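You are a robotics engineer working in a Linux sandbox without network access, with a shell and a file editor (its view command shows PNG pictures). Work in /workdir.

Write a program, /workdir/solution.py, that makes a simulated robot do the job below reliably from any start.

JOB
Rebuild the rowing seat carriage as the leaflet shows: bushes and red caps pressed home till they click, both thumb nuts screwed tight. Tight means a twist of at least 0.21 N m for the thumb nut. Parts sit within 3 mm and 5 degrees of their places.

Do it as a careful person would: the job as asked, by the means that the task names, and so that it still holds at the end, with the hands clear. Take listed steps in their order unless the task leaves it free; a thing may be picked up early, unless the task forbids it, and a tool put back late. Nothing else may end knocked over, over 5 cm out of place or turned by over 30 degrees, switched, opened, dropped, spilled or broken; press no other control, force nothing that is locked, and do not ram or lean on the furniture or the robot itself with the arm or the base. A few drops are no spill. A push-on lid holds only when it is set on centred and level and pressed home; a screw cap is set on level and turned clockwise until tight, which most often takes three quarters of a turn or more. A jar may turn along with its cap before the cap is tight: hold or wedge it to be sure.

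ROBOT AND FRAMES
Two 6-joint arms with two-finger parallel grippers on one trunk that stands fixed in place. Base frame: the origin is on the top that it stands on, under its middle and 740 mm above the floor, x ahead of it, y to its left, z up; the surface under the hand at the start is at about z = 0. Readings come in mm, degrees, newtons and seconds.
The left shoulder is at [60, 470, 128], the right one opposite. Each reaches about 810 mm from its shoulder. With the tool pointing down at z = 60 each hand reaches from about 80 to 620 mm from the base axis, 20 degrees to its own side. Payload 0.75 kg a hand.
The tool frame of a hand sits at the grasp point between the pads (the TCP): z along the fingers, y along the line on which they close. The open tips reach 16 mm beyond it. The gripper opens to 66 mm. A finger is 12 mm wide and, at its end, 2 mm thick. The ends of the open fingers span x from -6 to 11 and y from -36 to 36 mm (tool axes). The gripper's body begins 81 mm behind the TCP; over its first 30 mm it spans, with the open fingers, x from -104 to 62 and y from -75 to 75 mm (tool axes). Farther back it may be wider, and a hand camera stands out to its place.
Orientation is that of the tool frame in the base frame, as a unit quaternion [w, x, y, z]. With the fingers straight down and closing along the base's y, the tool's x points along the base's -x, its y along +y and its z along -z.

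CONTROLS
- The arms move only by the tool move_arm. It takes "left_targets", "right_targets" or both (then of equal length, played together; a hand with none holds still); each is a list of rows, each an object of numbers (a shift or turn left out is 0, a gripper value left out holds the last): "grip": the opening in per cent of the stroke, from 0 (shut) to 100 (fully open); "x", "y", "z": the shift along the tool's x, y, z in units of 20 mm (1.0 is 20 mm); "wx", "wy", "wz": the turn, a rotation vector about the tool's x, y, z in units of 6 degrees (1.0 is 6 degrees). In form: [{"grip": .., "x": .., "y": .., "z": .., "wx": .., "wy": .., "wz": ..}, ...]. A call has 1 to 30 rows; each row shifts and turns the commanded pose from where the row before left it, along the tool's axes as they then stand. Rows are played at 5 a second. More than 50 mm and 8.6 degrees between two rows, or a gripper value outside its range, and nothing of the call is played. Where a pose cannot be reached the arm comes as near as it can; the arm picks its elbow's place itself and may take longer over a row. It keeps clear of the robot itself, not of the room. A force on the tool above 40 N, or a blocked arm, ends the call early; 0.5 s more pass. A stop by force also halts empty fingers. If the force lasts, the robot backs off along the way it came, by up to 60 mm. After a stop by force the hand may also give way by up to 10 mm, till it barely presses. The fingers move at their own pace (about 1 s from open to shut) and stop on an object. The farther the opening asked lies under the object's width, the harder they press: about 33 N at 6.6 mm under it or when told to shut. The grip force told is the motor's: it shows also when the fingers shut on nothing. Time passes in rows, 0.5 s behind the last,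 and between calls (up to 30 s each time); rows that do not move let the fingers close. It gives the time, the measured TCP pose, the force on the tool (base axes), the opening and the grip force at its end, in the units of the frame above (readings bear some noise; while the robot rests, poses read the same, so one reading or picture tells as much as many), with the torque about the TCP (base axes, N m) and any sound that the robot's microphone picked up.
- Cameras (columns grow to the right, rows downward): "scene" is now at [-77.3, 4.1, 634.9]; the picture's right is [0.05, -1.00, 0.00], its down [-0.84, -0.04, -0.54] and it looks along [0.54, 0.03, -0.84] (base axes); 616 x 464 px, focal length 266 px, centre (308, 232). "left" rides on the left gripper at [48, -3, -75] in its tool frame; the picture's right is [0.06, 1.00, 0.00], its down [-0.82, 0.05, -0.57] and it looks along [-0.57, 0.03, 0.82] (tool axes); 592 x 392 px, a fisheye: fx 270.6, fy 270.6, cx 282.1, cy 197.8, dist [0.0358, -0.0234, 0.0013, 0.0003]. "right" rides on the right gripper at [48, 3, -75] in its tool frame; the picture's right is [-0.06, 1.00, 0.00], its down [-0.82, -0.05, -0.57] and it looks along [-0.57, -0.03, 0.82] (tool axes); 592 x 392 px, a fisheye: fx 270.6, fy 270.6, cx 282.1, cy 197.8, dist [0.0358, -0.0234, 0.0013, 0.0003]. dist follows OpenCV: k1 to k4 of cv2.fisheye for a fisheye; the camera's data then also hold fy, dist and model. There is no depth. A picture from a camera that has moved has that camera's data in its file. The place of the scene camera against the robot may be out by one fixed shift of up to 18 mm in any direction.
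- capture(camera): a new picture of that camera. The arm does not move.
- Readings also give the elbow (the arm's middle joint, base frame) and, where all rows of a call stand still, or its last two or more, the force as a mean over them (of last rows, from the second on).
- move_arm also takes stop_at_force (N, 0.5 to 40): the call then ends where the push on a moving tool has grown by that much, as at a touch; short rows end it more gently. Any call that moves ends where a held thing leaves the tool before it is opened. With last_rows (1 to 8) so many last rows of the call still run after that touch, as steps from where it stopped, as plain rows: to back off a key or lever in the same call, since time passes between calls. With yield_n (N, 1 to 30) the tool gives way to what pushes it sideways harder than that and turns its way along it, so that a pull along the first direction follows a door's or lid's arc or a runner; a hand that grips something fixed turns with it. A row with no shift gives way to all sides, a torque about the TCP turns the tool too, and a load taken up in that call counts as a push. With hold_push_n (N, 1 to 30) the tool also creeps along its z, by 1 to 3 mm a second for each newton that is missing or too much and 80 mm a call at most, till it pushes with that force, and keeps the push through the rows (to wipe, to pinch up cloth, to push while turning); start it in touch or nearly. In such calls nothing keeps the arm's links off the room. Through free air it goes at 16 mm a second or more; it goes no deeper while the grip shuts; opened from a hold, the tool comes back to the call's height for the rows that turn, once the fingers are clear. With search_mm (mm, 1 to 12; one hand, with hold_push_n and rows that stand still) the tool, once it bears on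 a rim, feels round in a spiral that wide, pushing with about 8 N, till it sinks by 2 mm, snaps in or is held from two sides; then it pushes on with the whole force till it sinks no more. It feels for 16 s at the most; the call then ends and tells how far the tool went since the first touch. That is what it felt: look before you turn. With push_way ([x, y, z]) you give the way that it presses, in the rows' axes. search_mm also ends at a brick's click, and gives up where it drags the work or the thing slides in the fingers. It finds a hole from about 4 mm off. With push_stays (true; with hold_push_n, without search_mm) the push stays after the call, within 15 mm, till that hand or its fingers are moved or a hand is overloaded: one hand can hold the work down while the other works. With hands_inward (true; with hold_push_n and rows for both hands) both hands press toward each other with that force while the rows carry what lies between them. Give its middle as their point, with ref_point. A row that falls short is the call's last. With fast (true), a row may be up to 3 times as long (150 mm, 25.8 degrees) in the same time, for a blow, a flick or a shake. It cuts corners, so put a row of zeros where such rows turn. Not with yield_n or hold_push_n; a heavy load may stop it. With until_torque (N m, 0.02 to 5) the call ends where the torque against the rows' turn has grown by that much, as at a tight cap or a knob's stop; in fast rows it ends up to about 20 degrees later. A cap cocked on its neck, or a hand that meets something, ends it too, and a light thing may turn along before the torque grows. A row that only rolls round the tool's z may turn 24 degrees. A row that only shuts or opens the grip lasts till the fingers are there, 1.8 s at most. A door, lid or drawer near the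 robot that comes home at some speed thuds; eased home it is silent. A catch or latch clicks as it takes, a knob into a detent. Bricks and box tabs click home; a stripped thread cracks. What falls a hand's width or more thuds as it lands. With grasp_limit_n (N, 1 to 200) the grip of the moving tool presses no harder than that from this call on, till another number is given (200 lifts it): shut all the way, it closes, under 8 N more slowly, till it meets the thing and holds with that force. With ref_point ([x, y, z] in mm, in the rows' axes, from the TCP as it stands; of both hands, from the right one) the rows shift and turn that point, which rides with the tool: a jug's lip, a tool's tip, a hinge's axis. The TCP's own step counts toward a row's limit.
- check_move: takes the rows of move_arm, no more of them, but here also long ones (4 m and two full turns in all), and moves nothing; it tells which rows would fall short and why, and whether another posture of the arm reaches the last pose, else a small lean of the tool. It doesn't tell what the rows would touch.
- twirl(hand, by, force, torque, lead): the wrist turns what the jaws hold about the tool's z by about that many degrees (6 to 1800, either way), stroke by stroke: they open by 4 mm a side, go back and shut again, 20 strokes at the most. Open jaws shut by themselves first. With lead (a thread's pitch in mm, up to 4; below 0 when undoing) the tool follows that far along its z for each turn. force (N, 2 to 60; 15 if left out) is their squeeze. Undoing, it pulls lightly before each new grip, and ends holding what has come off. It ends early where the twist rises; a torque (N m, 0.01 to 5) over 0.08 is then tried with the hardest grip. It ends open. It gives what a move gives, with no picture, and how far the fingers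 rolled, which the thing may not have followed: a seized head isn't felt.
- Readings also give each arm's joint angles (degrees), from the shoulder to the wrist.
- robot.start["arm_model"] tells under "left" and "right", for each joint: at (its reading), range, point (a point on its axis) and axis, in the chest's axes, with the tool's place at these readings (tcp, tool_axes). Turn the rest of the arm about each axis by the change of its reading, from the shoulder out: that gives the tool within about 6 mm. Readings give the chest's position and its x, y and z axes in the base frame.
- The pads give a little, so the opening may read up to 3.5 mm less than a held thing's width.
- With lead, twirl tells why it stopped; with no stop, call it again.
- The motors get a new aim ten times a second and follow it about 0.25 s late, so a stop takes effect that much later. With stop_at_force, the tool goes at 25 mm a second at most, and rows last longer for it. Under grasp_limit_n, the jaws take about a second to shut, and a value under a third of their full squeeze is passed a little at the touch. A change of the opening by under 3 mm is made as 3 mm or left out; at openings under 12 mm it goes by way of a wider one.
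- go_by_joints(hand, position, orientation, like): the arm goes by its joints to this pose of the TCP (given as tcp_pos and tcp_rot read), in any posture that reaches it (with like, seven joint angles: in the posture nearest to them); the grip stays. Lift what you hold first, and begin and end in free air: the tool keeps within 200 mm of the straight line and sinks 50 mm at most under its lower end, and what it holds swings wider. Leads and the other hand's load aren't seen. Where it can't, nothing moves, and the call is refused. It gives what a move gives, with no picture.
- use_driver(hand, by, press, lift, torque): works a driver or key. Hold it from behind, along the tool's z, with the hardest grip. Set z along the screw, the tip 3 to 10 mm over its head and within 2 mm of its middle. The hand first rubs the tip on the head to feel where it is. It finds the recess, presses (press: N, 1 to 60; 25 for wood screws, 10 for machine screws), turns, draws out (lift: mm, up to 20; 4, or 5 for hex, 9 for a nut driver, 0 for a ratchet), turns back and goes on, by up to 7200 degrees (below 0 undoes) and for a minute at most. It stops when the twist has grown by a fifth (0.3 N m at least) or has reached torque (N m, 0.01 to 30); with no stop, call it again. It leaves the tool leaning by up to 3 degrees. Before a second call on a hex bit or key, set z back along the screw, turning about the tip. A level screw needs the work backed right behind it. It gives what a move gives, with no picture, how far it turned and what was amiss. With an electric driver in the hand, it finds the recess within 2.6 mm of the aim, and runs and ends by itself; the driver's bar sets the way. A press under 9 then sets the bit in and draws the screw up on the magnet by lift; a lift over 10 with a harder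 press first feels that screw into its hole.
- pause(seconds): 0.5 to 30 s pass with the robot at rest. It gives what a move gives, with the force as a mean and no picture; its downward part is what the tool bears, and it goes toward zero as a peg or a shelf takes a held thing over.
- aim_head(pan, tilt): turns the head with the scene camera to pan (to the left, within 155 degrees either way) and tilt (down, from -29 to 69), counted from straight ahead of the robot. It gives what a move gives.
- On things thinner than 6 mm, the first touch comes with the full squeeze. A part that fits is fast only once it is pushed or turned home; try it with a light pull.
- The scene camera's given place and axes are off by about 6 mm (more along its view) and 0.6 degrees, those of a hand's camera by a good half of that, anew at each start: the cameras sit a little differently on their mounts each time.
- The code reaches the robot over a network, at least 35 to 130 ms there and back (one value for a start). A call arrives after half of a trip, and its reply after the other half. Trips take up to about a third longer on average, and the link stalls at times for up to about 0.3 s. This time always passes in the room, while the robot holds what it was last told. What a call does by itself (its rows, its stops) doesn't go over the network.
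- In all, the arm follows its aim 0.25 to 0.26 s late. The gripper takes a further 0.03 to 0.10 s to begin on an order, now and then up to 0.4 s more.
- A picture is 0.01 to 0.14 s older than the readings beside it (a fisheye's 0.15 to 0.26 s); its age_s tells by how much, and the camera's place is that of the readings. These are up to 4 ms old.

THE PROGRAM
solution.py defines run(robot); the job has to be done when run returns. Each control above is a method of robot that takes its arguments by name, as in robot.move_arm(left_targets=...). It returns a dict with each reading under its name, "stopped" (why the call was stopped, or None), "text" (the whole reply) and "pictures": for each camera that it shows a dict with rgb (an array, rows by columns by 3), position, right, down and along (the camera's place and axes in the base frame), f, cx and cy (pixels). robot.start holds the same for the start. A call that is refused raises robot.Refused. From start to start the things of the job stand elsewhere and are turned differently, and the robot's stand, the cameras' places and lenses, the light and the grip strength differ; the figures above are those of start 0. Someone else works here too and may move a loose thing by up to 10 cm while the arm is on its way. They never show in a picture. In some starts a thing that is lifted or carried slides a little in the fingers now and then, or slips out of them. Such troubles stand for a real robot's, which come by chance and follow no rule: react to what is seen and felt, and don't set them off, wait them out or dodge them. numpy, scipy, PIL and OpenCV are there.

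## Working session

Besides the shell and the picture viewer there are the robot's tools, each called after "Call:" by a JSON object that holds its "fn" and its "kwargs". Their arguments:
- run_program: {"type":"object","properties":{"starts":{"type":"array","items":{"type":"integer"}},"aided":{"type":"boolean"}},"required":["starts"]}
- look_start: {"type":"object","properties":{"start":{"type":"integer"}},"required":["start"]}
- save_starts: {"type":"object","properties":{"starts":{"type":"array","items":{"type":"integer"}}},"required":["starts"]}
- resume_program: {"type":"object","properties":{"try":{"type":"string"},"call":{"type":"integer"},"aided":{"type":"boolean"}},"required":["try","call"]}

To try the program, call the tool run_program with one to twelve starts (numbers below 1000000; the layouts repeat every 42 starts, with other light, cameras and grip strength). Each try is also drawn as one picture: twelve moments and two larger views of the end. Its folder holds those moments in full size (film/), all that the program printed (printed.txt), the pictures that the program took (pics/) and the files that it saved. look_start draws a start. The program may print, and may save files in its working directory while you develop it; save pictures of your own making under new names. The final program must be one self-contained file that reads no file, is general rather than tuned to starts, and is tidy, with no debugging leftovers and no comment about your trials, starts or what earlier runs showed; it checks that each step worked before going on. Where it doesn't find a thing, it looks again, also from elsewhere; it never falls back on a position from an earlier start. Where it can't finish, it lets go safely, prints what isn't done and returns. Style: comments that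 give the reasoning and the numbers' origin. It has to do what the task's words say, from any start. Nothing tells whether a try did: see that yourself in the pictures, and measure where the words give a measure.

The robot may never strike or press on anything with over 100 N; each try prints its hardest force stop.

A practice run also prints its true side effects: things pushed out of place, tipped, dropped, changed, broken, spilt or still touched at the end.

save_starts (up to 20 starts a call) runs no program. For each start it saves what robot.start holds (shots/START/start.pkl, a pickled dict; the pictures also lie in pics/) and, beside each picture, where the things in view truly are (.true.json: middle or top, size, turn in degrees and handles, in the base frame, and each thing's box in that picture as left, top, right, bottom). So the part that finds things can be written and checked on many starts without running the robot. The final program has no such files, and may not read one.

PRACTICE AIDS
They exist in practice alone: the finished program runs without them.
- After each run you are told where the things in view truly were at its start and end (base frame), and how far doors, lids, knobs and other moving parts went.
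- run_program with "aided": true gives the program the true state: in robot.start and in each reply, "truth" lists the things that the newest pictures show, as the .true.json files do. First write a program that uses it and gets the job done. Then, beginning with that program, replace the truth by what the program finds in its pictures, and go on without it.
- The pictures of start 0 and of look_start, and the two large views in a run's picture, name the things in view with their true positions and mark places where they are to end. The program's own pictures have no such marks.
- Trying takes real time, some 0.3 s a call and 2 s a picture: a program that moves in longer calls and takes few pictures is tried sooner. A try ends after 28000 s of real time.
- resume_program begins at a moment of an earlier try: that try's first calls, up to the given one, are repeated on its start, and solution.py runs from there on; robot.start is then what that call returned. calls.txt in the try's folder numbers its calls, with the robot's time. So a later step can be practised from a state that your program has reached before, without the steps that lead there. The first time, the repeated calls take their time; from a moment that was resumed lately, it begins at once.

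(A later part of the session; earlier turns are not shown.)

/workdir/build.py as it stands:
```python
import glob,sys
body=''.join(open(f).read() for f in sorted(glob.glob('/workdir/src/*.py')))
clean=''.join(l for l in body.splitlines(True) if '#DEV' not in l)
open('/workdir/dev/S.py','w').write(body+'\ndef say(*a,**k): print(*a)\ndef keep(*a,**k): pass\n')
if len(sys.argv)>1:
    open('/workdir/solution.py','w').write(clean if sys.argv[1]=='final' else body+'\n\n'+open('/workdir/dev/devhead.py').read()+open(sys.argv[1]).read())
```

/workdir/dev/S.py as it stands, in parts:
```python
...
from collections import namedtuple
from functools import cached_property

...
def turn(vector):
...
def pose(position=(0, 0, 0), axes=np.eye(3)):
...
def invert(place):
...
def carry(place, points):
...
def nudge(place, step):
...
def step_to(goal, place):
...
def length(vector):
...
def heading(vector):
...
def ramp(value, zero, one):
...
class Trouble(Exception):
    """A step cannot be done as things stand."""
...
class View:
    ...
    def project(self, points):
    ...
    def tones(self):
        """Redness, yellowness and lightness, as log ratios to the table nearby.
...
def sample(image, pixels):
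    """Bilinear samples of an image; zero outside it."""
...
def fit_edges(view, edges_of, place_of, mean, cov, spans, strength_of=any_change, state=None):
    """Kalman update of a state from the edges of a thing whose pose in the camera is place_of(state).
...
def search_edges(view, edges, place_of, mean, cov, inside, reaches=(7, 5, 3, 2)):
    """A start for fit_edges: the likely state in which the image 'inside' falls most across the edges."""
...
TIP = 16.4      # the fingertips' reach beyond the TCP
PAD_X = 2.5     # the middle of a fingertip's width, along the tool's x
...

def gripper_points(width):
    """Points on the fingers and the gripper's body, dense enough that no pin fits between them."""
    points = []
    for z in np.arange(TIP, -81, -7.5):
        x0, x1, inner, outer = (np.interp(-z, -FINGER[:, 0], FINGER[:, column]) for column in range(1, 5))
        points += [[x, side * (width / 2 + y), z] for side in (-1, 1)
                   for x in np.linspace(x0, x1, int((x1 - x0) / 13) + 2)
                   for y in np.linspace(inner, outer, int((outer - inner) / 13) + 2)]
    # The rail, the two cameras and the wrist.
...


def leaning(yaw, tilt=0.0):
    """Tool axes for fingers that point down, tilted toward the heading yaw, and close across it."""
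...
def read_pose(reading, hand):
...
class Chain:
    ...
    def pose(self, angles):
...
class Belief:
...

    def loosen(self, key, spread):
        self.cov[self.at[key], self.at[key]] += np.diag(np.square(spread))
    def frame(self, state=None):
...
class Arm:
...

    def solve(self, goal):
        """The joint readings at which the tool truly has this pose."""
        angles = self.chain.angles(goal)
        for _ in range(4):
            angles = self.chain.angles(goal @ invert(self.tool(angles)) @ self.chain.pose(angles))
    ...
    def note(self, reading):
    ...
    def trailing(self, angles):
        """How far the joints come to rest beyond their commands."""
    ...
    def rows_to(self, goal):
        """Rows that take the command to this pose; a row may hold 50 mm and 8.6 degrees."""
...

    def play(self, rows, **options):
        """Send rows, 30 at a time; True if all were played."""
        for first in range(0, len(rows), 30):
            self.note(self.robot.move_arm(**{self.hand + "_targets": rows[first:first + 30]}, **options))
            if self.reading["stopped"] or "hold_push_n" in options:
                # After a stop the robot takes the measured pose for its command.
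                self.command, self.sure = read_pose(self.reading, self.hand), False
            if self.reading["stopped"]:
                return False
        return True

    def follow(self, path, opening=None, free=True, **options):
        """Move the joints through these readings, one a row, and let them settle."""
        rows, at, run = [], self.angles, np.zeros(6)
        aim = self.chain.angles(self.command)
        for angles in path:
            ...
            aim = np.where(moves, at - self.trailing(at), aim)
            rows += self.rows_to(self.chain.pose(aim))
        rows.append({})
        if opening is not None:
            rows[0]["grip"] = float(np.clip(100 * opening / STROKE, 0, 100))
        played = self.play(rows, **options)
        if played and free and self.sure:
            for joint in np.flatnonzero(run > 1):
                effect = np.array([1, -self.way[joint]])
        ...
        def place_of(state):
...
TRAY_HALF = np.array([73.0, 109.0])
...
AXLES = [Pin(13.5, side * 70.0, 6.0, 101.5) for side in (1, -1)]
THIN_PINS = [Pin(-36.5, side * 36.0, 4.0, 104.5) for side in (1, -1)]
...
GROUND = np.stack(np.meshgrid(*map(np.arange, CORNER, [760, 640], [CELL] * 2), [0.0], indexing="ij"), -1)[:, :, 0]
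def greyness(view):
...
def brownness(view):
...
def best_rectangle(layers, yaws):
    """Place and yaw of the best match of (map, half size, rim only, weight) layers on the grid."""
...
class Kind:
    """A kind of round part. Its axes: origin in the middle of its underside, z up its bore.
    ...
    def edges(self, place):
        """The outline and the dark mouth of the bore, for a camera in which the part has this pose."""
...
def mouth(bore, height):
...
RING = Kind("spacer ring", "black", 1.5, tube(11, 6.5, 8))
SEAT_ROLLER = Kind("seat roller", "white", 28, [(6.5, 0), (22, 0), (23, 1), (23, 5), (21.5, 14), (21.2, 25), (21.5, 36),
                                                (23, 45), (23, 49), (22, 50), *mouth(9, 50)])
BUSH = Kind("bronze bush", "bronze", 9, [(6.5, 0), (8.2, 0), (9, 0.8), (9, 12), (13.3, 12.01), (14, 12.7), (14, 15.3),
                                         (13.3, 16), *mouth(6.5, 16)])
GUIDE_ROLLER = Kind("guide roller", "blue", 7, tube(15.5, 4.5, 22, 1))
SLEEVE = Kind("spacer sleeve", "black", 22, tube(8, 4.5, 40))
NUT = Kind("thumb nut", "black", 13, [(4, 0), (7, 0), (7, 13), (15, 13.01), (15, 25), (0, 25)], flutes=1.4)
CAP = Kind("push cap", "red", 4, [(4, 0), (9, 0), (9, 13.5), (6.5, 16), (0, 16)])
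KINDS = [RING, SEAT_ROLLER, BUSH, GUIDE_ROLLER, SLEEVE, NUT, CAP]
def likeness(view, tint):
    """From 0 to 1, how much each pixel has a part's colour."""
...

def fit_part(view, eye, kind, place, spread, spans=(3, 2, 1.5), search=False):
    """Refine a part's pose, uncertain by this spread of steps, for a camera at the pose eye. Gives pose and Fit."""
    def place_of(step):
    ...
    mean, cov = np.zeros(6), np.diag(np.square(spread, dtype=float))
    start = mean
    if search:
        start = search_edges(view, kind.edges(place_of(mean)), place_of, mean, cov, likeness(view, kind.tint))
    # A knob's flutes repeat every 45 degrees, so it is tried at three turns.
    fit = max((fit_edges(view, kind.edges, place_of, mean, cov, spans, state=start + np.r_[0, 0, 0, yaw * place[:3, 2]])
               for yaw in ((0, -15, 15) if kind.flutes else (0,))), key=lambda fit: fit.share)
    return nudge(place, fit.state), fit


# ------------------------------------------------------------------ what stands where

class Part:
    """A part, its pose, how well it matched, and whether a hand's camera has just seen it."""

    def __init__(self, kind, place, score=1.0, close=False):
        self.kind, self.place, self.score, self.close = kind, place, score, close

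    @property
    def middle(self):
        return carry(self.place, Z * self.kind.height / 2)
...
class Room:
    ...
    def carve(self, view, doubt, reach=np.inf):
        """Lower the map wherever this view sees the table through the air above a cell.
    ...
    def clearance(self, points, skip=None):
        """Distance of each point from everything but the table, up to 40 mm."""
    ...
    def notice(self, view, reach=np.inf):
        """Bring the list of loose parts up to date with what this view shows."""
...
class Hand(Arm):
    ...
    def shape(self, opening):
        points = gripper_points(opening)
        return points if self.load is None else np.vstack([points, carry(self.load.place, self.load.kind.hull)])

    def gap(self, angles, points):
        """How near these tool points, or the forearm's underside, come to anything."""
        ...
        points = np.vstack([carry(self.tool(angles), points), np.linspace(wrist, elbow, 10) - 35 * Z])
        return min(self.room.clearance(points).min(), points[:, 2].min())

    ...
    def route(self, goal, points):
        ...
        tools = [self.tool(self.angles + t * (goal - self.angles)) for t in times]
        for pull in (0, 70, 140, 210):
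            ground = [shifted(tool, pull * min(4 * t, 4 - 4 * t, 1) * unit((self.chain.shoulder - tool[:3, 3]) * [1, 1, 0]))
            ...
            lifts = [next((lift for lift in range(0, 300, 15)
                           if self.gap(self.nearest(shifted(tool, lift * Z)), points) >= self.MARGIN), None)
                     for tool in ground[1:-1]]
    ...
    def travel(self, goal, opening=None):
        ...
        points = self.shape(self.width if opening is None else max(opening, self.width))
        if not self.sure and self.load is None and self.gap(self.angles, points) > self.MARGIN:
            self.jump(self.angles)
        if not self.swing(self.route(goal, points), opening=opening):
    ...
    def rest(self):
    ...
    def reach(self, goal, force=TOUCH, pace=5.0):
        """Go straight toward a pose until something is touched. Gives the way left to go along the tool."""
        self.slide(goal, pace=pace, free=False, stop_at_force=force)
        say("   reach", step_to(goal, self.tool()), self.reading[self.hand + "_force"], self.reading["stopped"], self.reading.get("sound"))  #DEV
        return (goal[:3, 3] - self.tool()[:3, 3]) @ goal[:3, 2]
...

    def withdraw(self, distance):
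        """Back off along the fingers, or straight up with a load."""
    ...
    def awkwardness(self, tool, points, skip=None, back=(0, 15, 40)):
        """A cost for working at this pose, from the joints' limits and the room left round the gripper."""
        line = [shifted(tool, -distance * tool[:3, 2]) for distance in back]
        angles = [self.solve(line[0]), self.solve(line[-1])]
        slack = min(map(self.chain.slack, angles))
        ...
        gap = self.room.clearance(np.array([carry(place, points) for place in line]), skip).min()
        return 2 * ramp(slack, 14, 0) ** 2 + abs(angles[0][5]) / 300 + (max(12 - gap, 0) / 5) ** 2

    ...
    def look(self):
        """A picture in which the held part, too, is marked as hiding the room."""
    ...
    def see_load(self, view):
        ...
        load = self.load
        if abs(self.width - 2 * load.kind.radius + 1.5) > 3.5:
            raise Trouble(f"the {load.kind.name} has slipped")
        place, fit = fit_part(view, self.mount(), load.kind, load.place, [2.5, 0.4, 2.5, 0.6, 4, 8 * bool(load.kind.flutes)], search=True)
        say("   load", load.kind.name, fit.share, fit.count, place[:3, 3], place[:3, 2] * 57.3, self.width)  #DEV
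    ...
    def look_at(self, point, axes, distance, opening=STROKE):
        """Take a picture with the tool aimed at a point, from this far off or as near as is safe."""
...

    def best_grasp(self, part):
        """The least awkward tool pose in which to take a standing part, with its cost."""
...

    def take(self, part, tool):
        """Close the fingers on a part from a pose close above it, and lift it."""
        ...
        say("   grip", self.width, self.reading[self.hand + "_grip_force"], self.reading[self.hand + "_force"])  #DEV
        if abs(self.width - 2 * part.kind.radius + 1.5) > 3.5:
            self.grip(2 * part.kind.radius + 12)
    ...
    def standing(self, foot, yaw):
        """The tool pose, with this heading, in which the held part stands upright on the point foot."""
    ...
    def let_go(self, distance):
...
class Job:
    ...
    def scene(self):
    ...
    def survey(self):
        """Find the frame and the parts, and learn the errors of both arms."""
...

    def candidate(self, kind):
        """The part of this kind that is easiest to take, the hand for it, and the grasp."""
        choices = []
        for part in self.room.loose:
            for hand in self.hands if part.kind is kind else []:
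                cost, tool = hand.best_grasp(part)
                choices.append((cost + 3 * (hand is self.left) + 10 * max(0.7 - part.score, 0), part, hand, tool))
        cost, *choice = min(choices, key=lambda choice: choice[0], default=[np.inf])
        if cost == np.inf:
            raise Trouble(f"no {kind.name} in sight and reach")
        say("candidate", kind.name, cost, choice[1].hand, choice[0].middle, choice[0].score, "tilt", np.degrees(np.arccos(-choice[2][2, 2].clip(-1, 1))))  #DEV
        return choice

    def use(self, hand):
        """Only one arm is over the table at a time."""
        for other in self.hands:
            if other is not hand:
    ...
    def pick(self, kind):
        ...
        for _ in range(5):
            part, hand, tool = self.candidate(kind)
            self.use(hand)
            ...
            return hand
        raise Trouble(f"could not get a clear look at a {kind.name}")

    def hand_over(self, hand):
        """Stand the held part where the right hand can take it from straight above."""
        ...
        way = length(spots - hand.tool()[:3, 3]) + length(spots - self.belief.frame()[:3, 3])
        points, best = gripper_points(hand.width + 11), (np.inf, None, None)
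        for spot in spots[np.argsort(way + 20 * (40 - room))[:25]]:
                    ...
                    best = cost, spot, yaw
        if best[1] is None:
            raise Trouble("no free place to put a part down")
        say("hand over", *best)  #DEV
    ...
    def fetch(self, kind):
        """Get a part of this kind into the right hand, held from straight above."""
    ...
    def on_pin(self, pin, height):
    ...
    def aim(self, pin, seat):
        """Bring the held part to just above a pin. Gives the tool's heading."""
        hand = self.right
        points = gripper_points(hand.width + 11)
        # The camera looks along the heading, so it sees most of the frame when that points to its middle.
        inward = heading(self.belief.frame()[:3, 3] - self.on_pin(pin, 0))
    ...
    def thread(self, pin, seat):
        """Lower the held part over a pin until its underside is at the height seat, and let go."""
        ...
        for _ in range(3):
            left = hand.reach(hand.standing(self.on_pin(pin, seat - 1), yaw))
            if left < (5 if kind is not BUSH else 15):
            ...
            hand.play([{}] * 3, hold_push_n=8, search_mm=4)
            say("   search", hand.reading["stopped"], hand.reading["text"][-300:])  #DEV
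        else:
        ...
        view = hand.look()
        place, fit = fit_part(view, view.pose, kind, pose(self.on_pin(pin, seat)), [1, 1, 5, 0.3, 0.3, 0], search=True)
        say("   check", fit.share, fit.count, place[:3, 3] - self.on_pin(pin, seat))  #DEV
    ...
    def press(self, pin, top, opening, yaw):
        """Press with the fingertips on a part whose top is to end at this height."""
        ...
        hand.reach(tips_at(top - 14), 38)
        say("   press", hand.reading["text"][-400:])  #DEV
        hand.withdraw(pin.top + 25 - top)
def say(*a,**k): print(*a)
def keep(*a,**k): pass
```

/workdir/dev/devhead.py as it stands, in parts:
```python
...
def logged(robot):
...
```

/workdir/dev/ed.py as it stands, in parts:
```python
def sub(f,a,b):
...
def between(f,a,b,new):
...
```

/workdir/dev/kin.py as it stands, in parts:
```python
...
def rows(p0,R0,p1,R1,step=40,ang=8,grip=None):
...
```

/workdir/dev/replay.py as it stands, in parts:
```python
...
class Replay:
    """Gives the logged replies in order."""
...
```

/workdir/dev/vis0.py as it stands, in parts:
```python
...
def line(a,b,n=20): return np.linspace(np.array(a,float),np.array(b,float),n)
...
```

View /workdir/tmp/a.png

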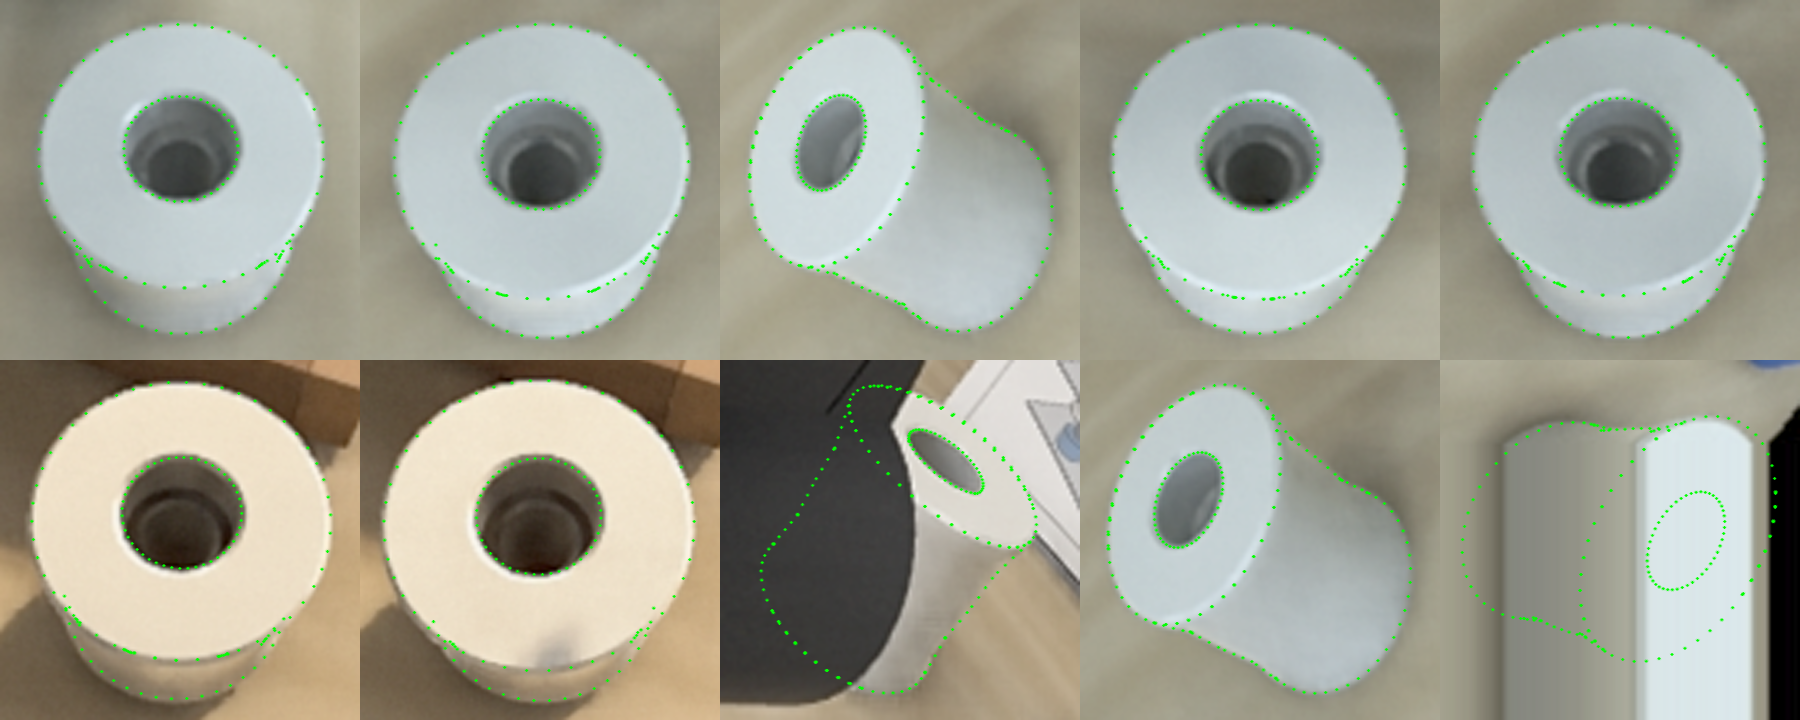

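```bash
cd /workdir && python3 - <<'E'
import sys; sys.path.insert(0,'dev')
from ed import *
between('45_parts.py','SEAT_ROLLER = ','BUSH = ','''SEAT_ROLLER = Kind("seat roller", "white", 28, [(6.5, 0), (24.2, 0), (24.8, 0.8), (23, 6), (23, 44), (24.8, 49),
                                                (24.2, 49.7), *mouth(9.9, 49.7)])
''')
between('45_parts.py','    start = mean\n    if search:','    return nudge(place, fit.state), fit','''    # A knob's flutes repeat every 45 degrees, so it is tried at three turns.
    turns = [np.r_[0, 0, 0, yaw * place[:3, 2]] for yaw in ((0, -15, 15) if kind.flutes else (0,))]

    def best_from(start):
        return max((fit_edges(view, kind.edges, place_of, mean, cov, (3, 2, 1.5), state=start + step) for step in turns),
                   key=merit)

    def merit(fit):
        return fit.share - 0.01 * np.square(fit.state / (np.array(spread) + 0.1)).sum()

    fit = best_from(mean)
    if fit.share < 0.8:
        start = search_edges(view, kind.edges(place_of(mean)), place_of, mean, cov, likeness(view, kind.tint))
        fit = max(fit, best_from(start), key=merit)
    keep("part", view, eye=eye, kind=kind.name, place=place, spread=spread, result=nudge(place, fit.state), share=fit.share)  #DEV
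''')
sub('45_parts.py','spread, spans=(3, 2, 1.5), search=False):','spread):')
sub('10_base.py','from functools import cached_property','from functools import cache, cached_property')
sub('30_arm.py','def gripper_points(width):','@cache\ndef gripper_points(width):')
sub('30_arm.py','''    def solve(self, goal):
        """The joint readings at which the tool truly has this pose."""
        angles = self.chain.angles(goal)
        for _ in range(4):''','''    def solve(self, goal, rounds=4):
        """The joint readings at which the tool truly has this pose."""
        angles = self.chain.angles(goal)
        for _ in range(rounds):''')
between('30_arm.py','    def play(self','    def follow(','''    def play(self, rows, **options):
        """Send rows, 30 at a time; True if all were played."""
        for first in range(0, len(rows), 30):
            self.note(self.robot.move_arm(**{self.hand + "_targets": rows[first:first + 30]}, **options))
            if self.reading["stopped"] or "hold_push_n" in options:
                # The robot then takes the measured pose for its command.
                self.command, self.sure = read_pose(self.reading, self.hand), False
            if self.reading["stopped"]:
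                return False
        return True

''')
sub('30_arm.py','''        rows, at, run = [], self.angles, np.zeros(6)
''','''        rows, line, at, run = [], [self.command], self.angles, np.zeros(6)
''')
sub('30_arm.py','''            rows += self.rows_to(self.chain.pose(aim))
''','''            rows += self.rows_to(self.chain.pose(aim))
            line += [nudge(line[-1], t * step_to(self.command, line[-1])) for t in np.linspace(0.2, 1, 5)]
''')
sub('30_arm.py','''        if played and free and self.sure:
''','''        if not played and "row's line" in self.reading["stopped"]:
            # After a touch the command goes back along its line until the tool barely presses.
            barely = self.chain.pose(self.angles - self.trailing(self.angles))
            self.command = min(line, key=lambda command: length(command[:3, 3] - barely[:3, 3]))
        if played and free and self.sure:
''')
sub('60_hand.py','''        points = gripper_points(opening)
        return points if''','''        points = gripper_points(round(opening))
        return points if''')
sub('60_hand.py','''        if not self.sure and self.load is None and self.gap(self.angles, points) > self.MARGIN:
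''','''        if not self.sure and self.gap(self.angles, points) > 8:
''')
sub('60_hand.py','''        return min(self.room.clearance(points).min(), points[:, 2].min())''','''        return min(self.room.clearance(points).min(), points[:, 2].min() - floor)''')
sub('60_hand.py','def gap(self, angles, points):','def gap(self, angles, points, floor=0.0):')
sub('60_hand.py','''lift * Z)), points) >= self.MARGIN), None)''','''lift * Z)), points, floor) >= self.MARGIN), None)''')
sub('60_hand.py','''        for pull in (0, 70, 140, 210):''','''        # On a long way the empty hand passes over the tallest part, since any of them may have been moved.
        floor = SEAT_ROLLER.height if self.load is None and len(times) > 6 else 0
        for pull in (0, 70, 140, 210):''')
sub('60_hand.py','angles = [self.solve(line[0]), self.solve(line[-1])]','angles = [self.solve(line[0], 1), self.solve(line[-1], 1)]')
sub('60_hand.py','''        return 2 * ramp(slack, 14, 0) ** 2 + abs(angles[0][5]) / 300 + (max(12 - gap, 0) / 5) ** 2''','''        roll = abs(angles[0][5]) / 300 + abs(angles[0][5] - self.angles[5]) / 500
        return 2 * ramp(slack, 14, 0) ** 2 + roll + (max(12 - gap, 0) / 5) ** 2''')
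sub('60_hand.py',''', 8 * bool(load.kind.flutes)], search=True)''',''', 8 * bool(load.kind.flutes)])''')
sub('60_hand.py','''        if abs(self.width - 2 * load.kind.radius + 1.5) > 3.5:''','''        if not self.holds(load.kind):''')
sub('60_hand.py','''        if abs(self.width - 2 * part.kind.radius + 1.5) > 3.5:''','''        if not self.holds(part.kind):''')
sub('60_hand.py','''    def withdraw(self''','''    def holds(self, kind):
        """Whether the opening suits this kind of part; pads give, and a part is taken below its lips."""
        return -6 < self.width - 2 * kind.radius < 2

    def withdraw(self''')
between('60_hand.py','    def best_grasp(','    def take(','''    @staticmethod
    def grasp(part, yaw, tilt):
        """The tool pose that takes a standing part, with the pads' middle on its axis."""
        kind, lean = part.kind, np.radians(abs(tilt))
        if kind.flutes:
            yaw -= (yaw - heading(part.place[:3, 0]) + 22.5) % 45 - 22.5
        # A tilted fingertip's lower corner lies 5 mm off its middle.
        depth = min((kind.height - kind.hold) / 2, 5)
        height = kind.hold + depth * np.cos(lean) + 5 * np.sin(lean)
        axes = leaning(yaw, tilt)
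        return pose(part.place[:3, 3] + height * Z - axes @ [0 if kind.flutes else PAD_X, 0, TIP - depth], axes)

    def best_grasp(self, part, limit=np.inf):
        """Cost, yaw and tilt of the least awkward grasp, if it costs less than the limit."""
        points, best = gripper_points(2 * part.kind.radius + 12), (limit, None, None)
        toward = heading(part.middle - self.chain.shoulder)
        for tilt in (0, 12, -12, 24, -24, 35, -35, 45):
            # A tilted grasp has to be followed by a second, upright one.
            cost = 3 * bool(tilt) + abs(tilt) / 20
            for yaw in toward + np.arange(-165, 166, 15) if cost < best[0] else []:
                total = cost + self.awkwardness(self.grasp(part, yaw, tilt), points, part)
                if total < best[0]:
                    best = total, yaw, tilt
        return best

''')
between('70_job.py','    def candidate(','    def use(','''    def candidate(self, kind):
        """The part of this kind that is easiest to take, the hand for it, and the grasp's yaw and tilt."""
        best = 60, None
        for hand in (self.right, self.left):
            for part in [part for part in self.room.loose if part.kind is kind]:
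                # The left hand has to pass the part on; a poor match may be no part at all.
                extra = 3 * (hand is self.left) + 10 * max(0.6 - part.score, 0) - 6 * part.close
                cost, *grasp = hand.best_grasp(part, best[0] - extra)
                if grasp[0] is not None:
                    best = cost + extra, part, hand, *grasp
        if best[1] is None:
            raise Trouble(f"no {kind.name} in sight and reach")
        say("candidate", kind.name, best[0], best[2].hand, best[1].middle, best[1].score, *best[3:])  #DEV
        return best[1:]

''')
between('70_job.py','            part, hand, tool = self.candidate(kind)','        raise Trouble(f"could not get a clear','''            part, hand, yaw, tilt = self.candidate(kind)
            tool = hand.grasp(part, yaw, tilt)
            self.use(hand)
            if not part.close:
                view = hand.look_at(tool[:3, 3], tool[:3, :3], 80 - kind.hold)
                room.notice(view, 300)
                room.carve(view, 3, 330)
                continue
            view = hand.look_at(tool[:3, 3], tool[:3, :3], kind.height - kind.hold + 25, 2 * kind.radius + 12)
            place, fit = fit_part(view, view.pose, kind, part.place, [4, 4, 2, 0.3, 0.3, 10 * bool(kind.flutes)])
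            say("   near", fit.share, fit.count, step_to(place, part.place))  #DEV
            part.close = False
            if fit.share > 0.45:
                part.place = place
                hand.take(part, hand.grasp(part, yaw, tilt))
                return hand
''')
between('70_job.py','        points, best = gripper_points(hand.width + 11)','        if best[1] is None:\n            raise Trouble("no free place','''        points, best = gripper_points(round(hand.width + 11)), (np.inf, None, None)
        for index in np.argsort(way + 20 * (40 - room))[:40]:
            toward = heading(spots[index] - hand.chain.shoulder)
            cost, yaw = min((hand.awkwardness(hand.standing(spots[index], yaw), points), yaw)
                            for yaw in toward + np.arange(-150, 151, 30))
            cost += (40 - room[index]) / 8
            more, *grasp = self.right.best_grasp(Part(hand.load.kind, pose(spots[index])), min(best[0] - cost, 3))
            if grasp[0] is not None:
                best = cost + more, spots[index], yaw
            if best[0] < 1.2:
                break
''')
sub('70_job.py','''        points = gripper_points(hand.width + 11)
        # The camera''','''        points = gripper_points(round(hand.width + 11))
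        # The camera''')
sub('70_job.py','seat - 1), yaw))','seat - 1), yaw), 14)')
sub('70_job.py','0.3, 0.3, 0], search=True)','0.3, 0.3, 0])')
sub('70_job.py','''hand.reading["stopped"], hand.reading["text"][-300:])''','''hand.reading["stopped"], [l for l in hand.reading["text"].splitlines() if "first touch" in l or "sound" in l])''')
sub('70_job.py','''hand.reading["text"][-400:])''','''[l for l in hand.reading["text"].splitlines() if "sound" in l or "click" in l], [k for k in hand.reading if k[:4] not in ("left", "righ")])''')
sub('60_hand.py','self.reading["stopped"], self.reading.get("sound"))','(self.reading["stopped"] or "")[11:60], [l for l in self.reading["text"].splitlines() if "sound" in l or "click" in l])')
E
cat > src/47_plate.py <<'E'


# ------------------------------------------------------------------ the side plate
# Its axes: origin in the middle of its underside, x toward the flange, y along its length.

PLATE_HALF = np.array([59.0, 95.0])


def spot_plate(view, where):
    """Rough place and yaw of a grey sheet with wood all round it, within the cells 'where'. None if there is none."""
    pixels = view.project(GROUND + 12 * Z)
    grey = sample(greyness(view) * ramp(view.tones[..., 2], -1.3, -0.9) * view.usable, pixels) * where
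    wood = sample(np.maximum(view.table, brownness(view)) * view.usable, pixels)
    score, place, yaw = best_rectangle([(grey - wood, PLATE_HALF, 0, 1), (wood - grey, PLATE_HALF + 18, 16, 1)],
                                       range(-90, 90, 6))
    return pose([*place, 9], turn(Z * yaw)) if score > 0.8 else None
E
cat > dev/x3.py <<'E'
def tell(h,tag): say(tag,h.reading['stopped'],[l for l in h.reading['text'].splitlines() if not l.startswith(('left','right_','chest','head','time'))],h.reading['right_torque'],h.width,(invert(h.belief.frame())@h.tool())[:3,3])
def run(robot):
    robot=logged(robot); job=Job(robot); h=job.right
    try:
        job.survey()
        v=job.scene(); P=spot_plate(v,(length(GROUND-h.chain.shoulder)<640)&(abs(carry(invert(job.belief.frame()),GROUND)[...,:2])>TRAY_HALF+10).any(-1))
        for yaw,tilt,d in((0,0,200),(90,0,130),(-90,0,130),(0,25,130)):
            w=h.look_at(P[:3,3],leaning(heading(P[:3,3]-h.chain.shoulder)+yaw,tilt),d); keep('plate',w,place=P); job.room.carve(w,3,330)
        for kind,pins,seat in((RING,AXLES[:1],28),(SEAT_ROLLER,AXLES[:1],36),(BUSH,AXLES[:1],74),(GUIDE_ROLLER,THIN_PINS[:1],28),(SLEEVE,THIN_PINS[:1],50)):
            for pin in pins:
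                job.fetch(kind); yaw=job.thread(pin,seat)
                if kind is BUSH: job.press(pin,90,17,yaw); keep('pressed',h.look())
        pin=THIN_PINS[1]; job.fetch(CAP); yaw=job.aim(pin,93)
        h.reach(h.standing(job.on_pin(pin,78),yaw),38); tell(h,'cap'); h.let_go(30); keep('cap',h.look())
        pin=AXLES[1]; job.fetch(NUT); yaw=job.aim(pin,93)
        h.reach(h.standing(job.on_pin(pin,90),yaw),8); tell(h,'nut')
        for _ in range(3):
            h.note(robot.twirl(hand='right',by=1080,force=15,torque=.35,lead=1.25)); tell(h,'twirl')
            if h.reading['stopped']: break
        h.command,h.sure=read_pose(h.reading,'right'),False
        h.let_go(35); keep('nut',h.look())
        h.rest()
    except Exception:
        say(traceback.format_exc()); print('failed')
E
python3 build.py dev/x3.py; cat > dev/t26.py <<'E'
from replay import *
import S,time,cProfile,pstats
R=Replay('014_start0'); job=Job(R); job.survey()
def f():
    for k in KINDS: job.candidate(k)
    h=job.left; h.load=Part(RING,pose([2.5,0,17],turn(Y*180)))
    try: job.hand_over(h)
    except End: pass
cProfile.run('f()','tmp/prof'); pstats.Stats('tmp/prof').sort_stats('cumtime').print_stats(14)
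E
python3 dev/t26.py | tail -32 | cut -c1-140
```

```text
scene frame 0.9671052631578947 [315.03 -74.49  -0.27   0.81  -0.14  -6.7   -0.     0.3    0.  ]
   frame left 1.0 110 [-1.69  4.89  2.78 -0.81 -0.42 -0.43]
   frame left 1.0 87 [-0.61  0.4  -0.87  0.2  -0.12 -0.01]
   frame left 1.0 135 [-0.21 -0.52  0.74 -0.04 -0.25 -0.27]
   frame right 1.0 97 [ 3.5  -1.69  1.42 -1.79 -2.11  3.94]
   frame right 1.0 132 [-0.74  0.58 -0.04 -0.   -0.14  0.01]
   frame right 1.0 92 [ 0.42 -0.91 -0.54 -0.11 -0.13 -0.13]
belief [317.01 -82.01  -0.33   2.27  -5.08  -7.02  -0.15   0.25  -0.14]
loose spacer ring [320.   57.5] 0.98; spacer ring [252.75  76.  ] 0.96; seat roller [421.5  86.5] 0.92; seat roller [515.25 195.25] 0.90; br
candidate spacer ring 0.4236365252847486 right [252.75  76.     4.  ] 0.96484965 70.53718889736625 0
candidate seat roller 3.0034266964878884 left [421.5   86.5   24.85] 0.9207616 -46.675646629847606 0
candidate bronze bush 0.015409413701062663 right [ 454.5 -142.5    8. ] 0.94195735 39.683990995180984 0
candidate guide roller 3.003528876035466 left [206.5 165.5  11. ] 0.8970563 -64.27646982479486 0
candidate spacer sleeve 3.0033376591713807 left [ 92.  181.5  20. ] 0.9849015 -83.63147314270623 0
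candidate thumb nut 0.011177327807007729 right [ 284.  -252.    12.5] 0.96639055 29.196719678685852 0
candidate push cap 0.01546408565208639 right [196.75 -64.     8.  ] 0.9692536 71.35996365071858 0
hand over 0.018774747594194487 [180.  60.   0.] -73.66040710342327Traceback (most recent call last):
  File "/workdir/dev/t26.py", line 9, in <module>
    cProfile.run('f()','tmp/prof'); pstats.Stats('tmp/prof').sort_stats('cumtime').print_stats(14)
    ~~~~~~~~~~~~^^^^^^^^^^^^^^^^^^
    return _pyprofile._Utils(Profile).run(statement, filename, sort)
           ~~~~~~~~~~~~~~~~~~~~~~~~~~~~~~^^^^^^^^^^^^^^^^^^^^^^^^^^^
    prof.run(statement)
    ~~~~~~~~^^^^^^^^^^^
    return self.runctx(cmd, dict, dict)
           ~~~~~~~~~~~^^^^^^^^^^^^^^^^^
    exec(cmd, globals, locals)
    ~~~~^^^^^^^^^^^^^^^^^^^^^^
  File "<string>", line 1, in <module>
  File "/workdir/dev/t26.py", line 7, in f
    try: job.hand_over(h)
         ~~~~~~~~~~~~~^^^
  File "/workdir/dev/S.py", line 1341, in hand_over
    hand.put_down(*best[1:])
    ~~~~~~~~~~~~~^^^^^^^^^^^
  File "/workdir/dev/S.py", line 1229, in put_down
    self.look()
    ~~~~~~~~~^^
  File "/workdir/dev/S.py", line 1110, in look
    view = self.picture()
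  File "/workdir/dev/S.py", line 601, in picture
    view = View(self.robot.capture(camera=self.hand)["pictures"][self.hand])
                ~~~~~~~~~~~~~~~~~~~~~~~~~~~~~~~~~~~~~~~~~~~~~~~~^^^^^^^^^^^
KeyError: 'left'
```

Call:
{"fn": "run_program", "kwargs": {"starts": [0,3,7], "aided": true}}

```text
start 0: the program ran to its end; ended at 517 s after 219 calls; force stops 0; side effects: none; picture: runs/015_start0/film.png
truly, at the start (base frame, mm): side plate middle [385.0, -385.0, 26.0], turned -174.0 degrees; spacer ring middle [251.0, 77.0, 4.0], turned 8.0 degrees; seat roller middle [418.0, 88.0, 25.0], turned 82.0 degrees; guide roller middle [205.0, 165.0, 11.0], turned 173.0 degrees; spacer sleeve middle [91.0, 181.0, 20.0], turned -4.0 degrees; spacer ring middle [318.0, 59.0, 4.0], turned -110.0 degrees; seat roller middle [512.0, 197.0, 25.0], turned -59.0 degrees; guide roller middle [454.0, 9.0, 11.0], turned 9.0 degrees; spacer sleeve middle [212.0, 361.0, 20.0], turned 169.0 degrees; bronze bush middle [452.0, -138.0, 8.0], turned -17.0 degrees; thumb nut middle [285.0, -249.0, 13.0], turned -8.0 degrees; push cap middle [196.0, -63.0, 8.0], turned 121.0 degrees; bronze bush middle [441.0, 278.0, 8.0], turned -39.0 degrees; thumb nut middle [366.0, -227.0, 13.0], turned -76.0 degrees; push cap middle [169.0, -313.0, 8.0], turned -83.0 degrees; carriage frame middle [317.0, -80.0, 55.0], turned -90.0 degrees
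truly, at the end (base frame, mm): side plate middle [385.0, -385.0, 26.0], turned -174.0 degrees; seat roller middle [330.0, -10.0, 61.0], turned -33.0 degrees; guide roller middle [280.0, -44.0, 39.0], turned 122.0 degrees; spacer sleeve middle [280.0, -44.0, 70.0], turned -111.0 degrees; spacer ring middle [318.0, 59.0, 4.0], turned -110.0 degrees; seat roller middle [512.0, 197.0, 25.0], turned -59.0 degrees; guide roller middle [454.0, 9.0, 11.0], turned 9.0 degrees; spacer sleeve middle [212.0, 361.0, 20.0], turned 169.0 degrees; bronze bush middle [330.0, -10.0, 83.0], turned -148.0 degrees; thumb nut middle [330.0, -150.0, 107.0], turned 116.0 degrees; push cap middle [196.0, -63.0, 8.0], turned 121.0 degrees; bronze bush middle [441.0, 278.0, 8.0], turned -39.0 degrees; thumb nut middle [366.0, -227.0, 13.0], turned -76.0 degrees; push cap middle [280.0, -116.0, 103.0], turned -92.0 degrees; yellow plate middle [405.0, 472.0, 59.0], turned 93.0 degrees; green plate middle [405.0, 564.0, 65.0], turned -97.0 degrees
solution.py:1333: RuntimeWarning: invalid value encountered in scalar subtract
  more, *grasp = self.right.best_grasp(Part(hand.load.kind, pose(spots[index])), min(best[0] - cost, 3))

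start 3: the program ran to its end; ended at 233 s after 101 calls; force stops 0; side effects: none; picture: runs/015_start3/film.png
truly, at the start (base frame, mm): side plate middle [430.0, -360.0, 25.0], turned 103.0 degrees; spacer ring middle [332.0, 90.0, 4.0], turned 57.0 degrees; seat roller middle [393.0, 114.0, 25.0], turned -64.0 degrees; guide roller middle [191.0, 200.0, 11.0], turned -174.0 degrees; spacer sleeve middle [335.0, 186.0, 20.0], turned 0.0 degrees; spacer ring middle [153.0, -43.0, 4.0], turned 11.0 degrees; seat roller middle [273.0, 318.0, 25.0], turned 44.0 degrees; guide roller middle [248.0, 249.0, 11.0], turned -97.0 degrees; spacer sleeve middle [382.0, 207.0, 20.0], turned -113.0 degrees; bronze bush middle [486.0, -87.0, 8.0], turned 4.0 degrees; thumb nut middle [221.0, -464.0, 13.0], turned 75.0 degrees; push cap middle [296.0, -442.0, 8.0], turned -35.0 degrees; bronze bush middle [442.0, -37.0, 8.0], turned 76.0 degrees; thumb nut middle [175.0, -215.0, 13.0], turned -71.0 degrees; push cap middle [428.0, -158.0, 8.0], turned -80.0 degrees; carriage frame middle [317.0, -80.0, 55.0], turned -90.0 degrees
truly, at the end (base frame, mm): side plate middle [430.0, -360.0, 25.0], turned 103.0 degrees; spacer ring middle [332.0, 90.0, 4.0], turned 57.0 degrees; seat roller middle [330.0, -10.0, 61.0], turned -179.0 degrees; guide roller middle [191.0, 200.0, 11.0], turned -174.0 degrees; spacer sleeve middle [335.0, 186.0, 20.0], turned 0.0 degrees; seat roller middle [273.0, 318.0, 25.0], turned 44.0 degrees; guide roller middle [248.0, 249.0, 11.0], turned -97.0 degrees; spacer sleeve middle [382.0, 207.0, 20.0], turned -113.0 degrees; bronze bush middle [406.0, -63.0, 8.0], turned -85.0 degrees; thumb nut middle [221.0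, -464.0, 13.0], turned 75.0 degrees; push cap middle [296.0, -442.0, 8.0], turned -35.0 degrees; bronze bush middle [442.0, -36.0, 8.0], turned 76.0 degrees; thumb nut middle [175.0, -215.0, 13.0], turned -71.0 degrees; push cap middle [428.0, -158.0, 8.0], turned -80.0 degrees; carriage frame middle [317.0, -80.0, 55.0], turned -90.0 degrees; carriage leaflet middle [633.0, -158.0, 133.0], turned -90.0 degrees
failed

start 7: the program ran to its end; ended at 92 s after 38 calls; force stops 0; side effects: none; picture: runs/015_start7/film.png
truly, at the start (base frame, mm): side plate middle [289.0, -448.0, 19.0], turned -57.0 degrees; spacer ring middle [376.0, 254.0, 4.0], turned -118.0 degrees; seat roller middle [221.0, 356.0, 25.0], turned -64.0 degrees; guide roller middle [98.0, 198.0, 11.0], turned -73.0 degrees; spacer sleeve middle [189.0, 252.0, 20.0], turned -159.0 degrees; spacer ring middle [195.0, -35.0, 4.0], turned 0.0 degrees; seat roller middle [448.0, -6.0, 25.0], turned -12.0 degrees; guide roller middle [618.0, 270.0, 11.0], turned -99.0 degrees; spacer sleeve middle [383.0, 99.0, 20.0], turned 140.0 degrees; bronze bush middle [398.0, 183.0, 8.0], turned 61.0 degrees; thumb nut middle [213.0, -138.0, 13.0], turned -22.0 degrees; push cap middle [241.0, -491.0, 8.0], turned -105.0 degrees; bronze bush middle [263.0, 204.0, 8.0], turned 30.0 degrees; thumb nut middle [119.0, -39.0, 13.0], turned 124.0 degrees; push cap middle [176.0, -302.0, 8.0], turned -108.0 degrees; carriage frame middle [317.0, -80.0, 55.0], turned -90.0 degrees
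truly, at the end (base frame, mm): side plate middle [289.0, -448.0, 19.0], turned -57.0 degrees; spacer ring middle [376.0, 254.0, 4.0], turned -118.0 degrees; seat roller middle [221.0, 356.0, 25.0], turned -64.0 degrees; guide roller middle [98.0, 198.0, 11.0], turned -73.0 degrees; spacer sleeve middle [189.0, 252.0, 20.0], turned -159.0 degrees; spacer ring middle [195.0, -35.0, 4.0], turned 0.0 degrees; seat roller middle [448.0, -6.0, 25.0], turned -12.0 degrees; guide roller middle [618.0, 270.0, 11.0], turned -99.0 degrees; spacer sleeve middle [383.0, 99.0, 20.0], turned 140.0 degrees; bronze bush middle [398.0, 183.0, 8.0], turned 61.0 degrees; thumb nut middle [213.0, -138.0, 13.0], turned -22.0 degrees; push cap middle [241.0, -491.0, 8.0], turned -105.0 degrees; bronze bush middle [263.0, 204.0, 8.0], turned 30.0 degrees; thumb nut middle [119.0, -39.0, 13.0], turned 124.0 degrees; push cap middle [176.0, -302.0, 8.0], turned -108.0 degrees; carriage frame middle [317.0, -80.0, 55.0], turned -90.0 degrees
failed
```

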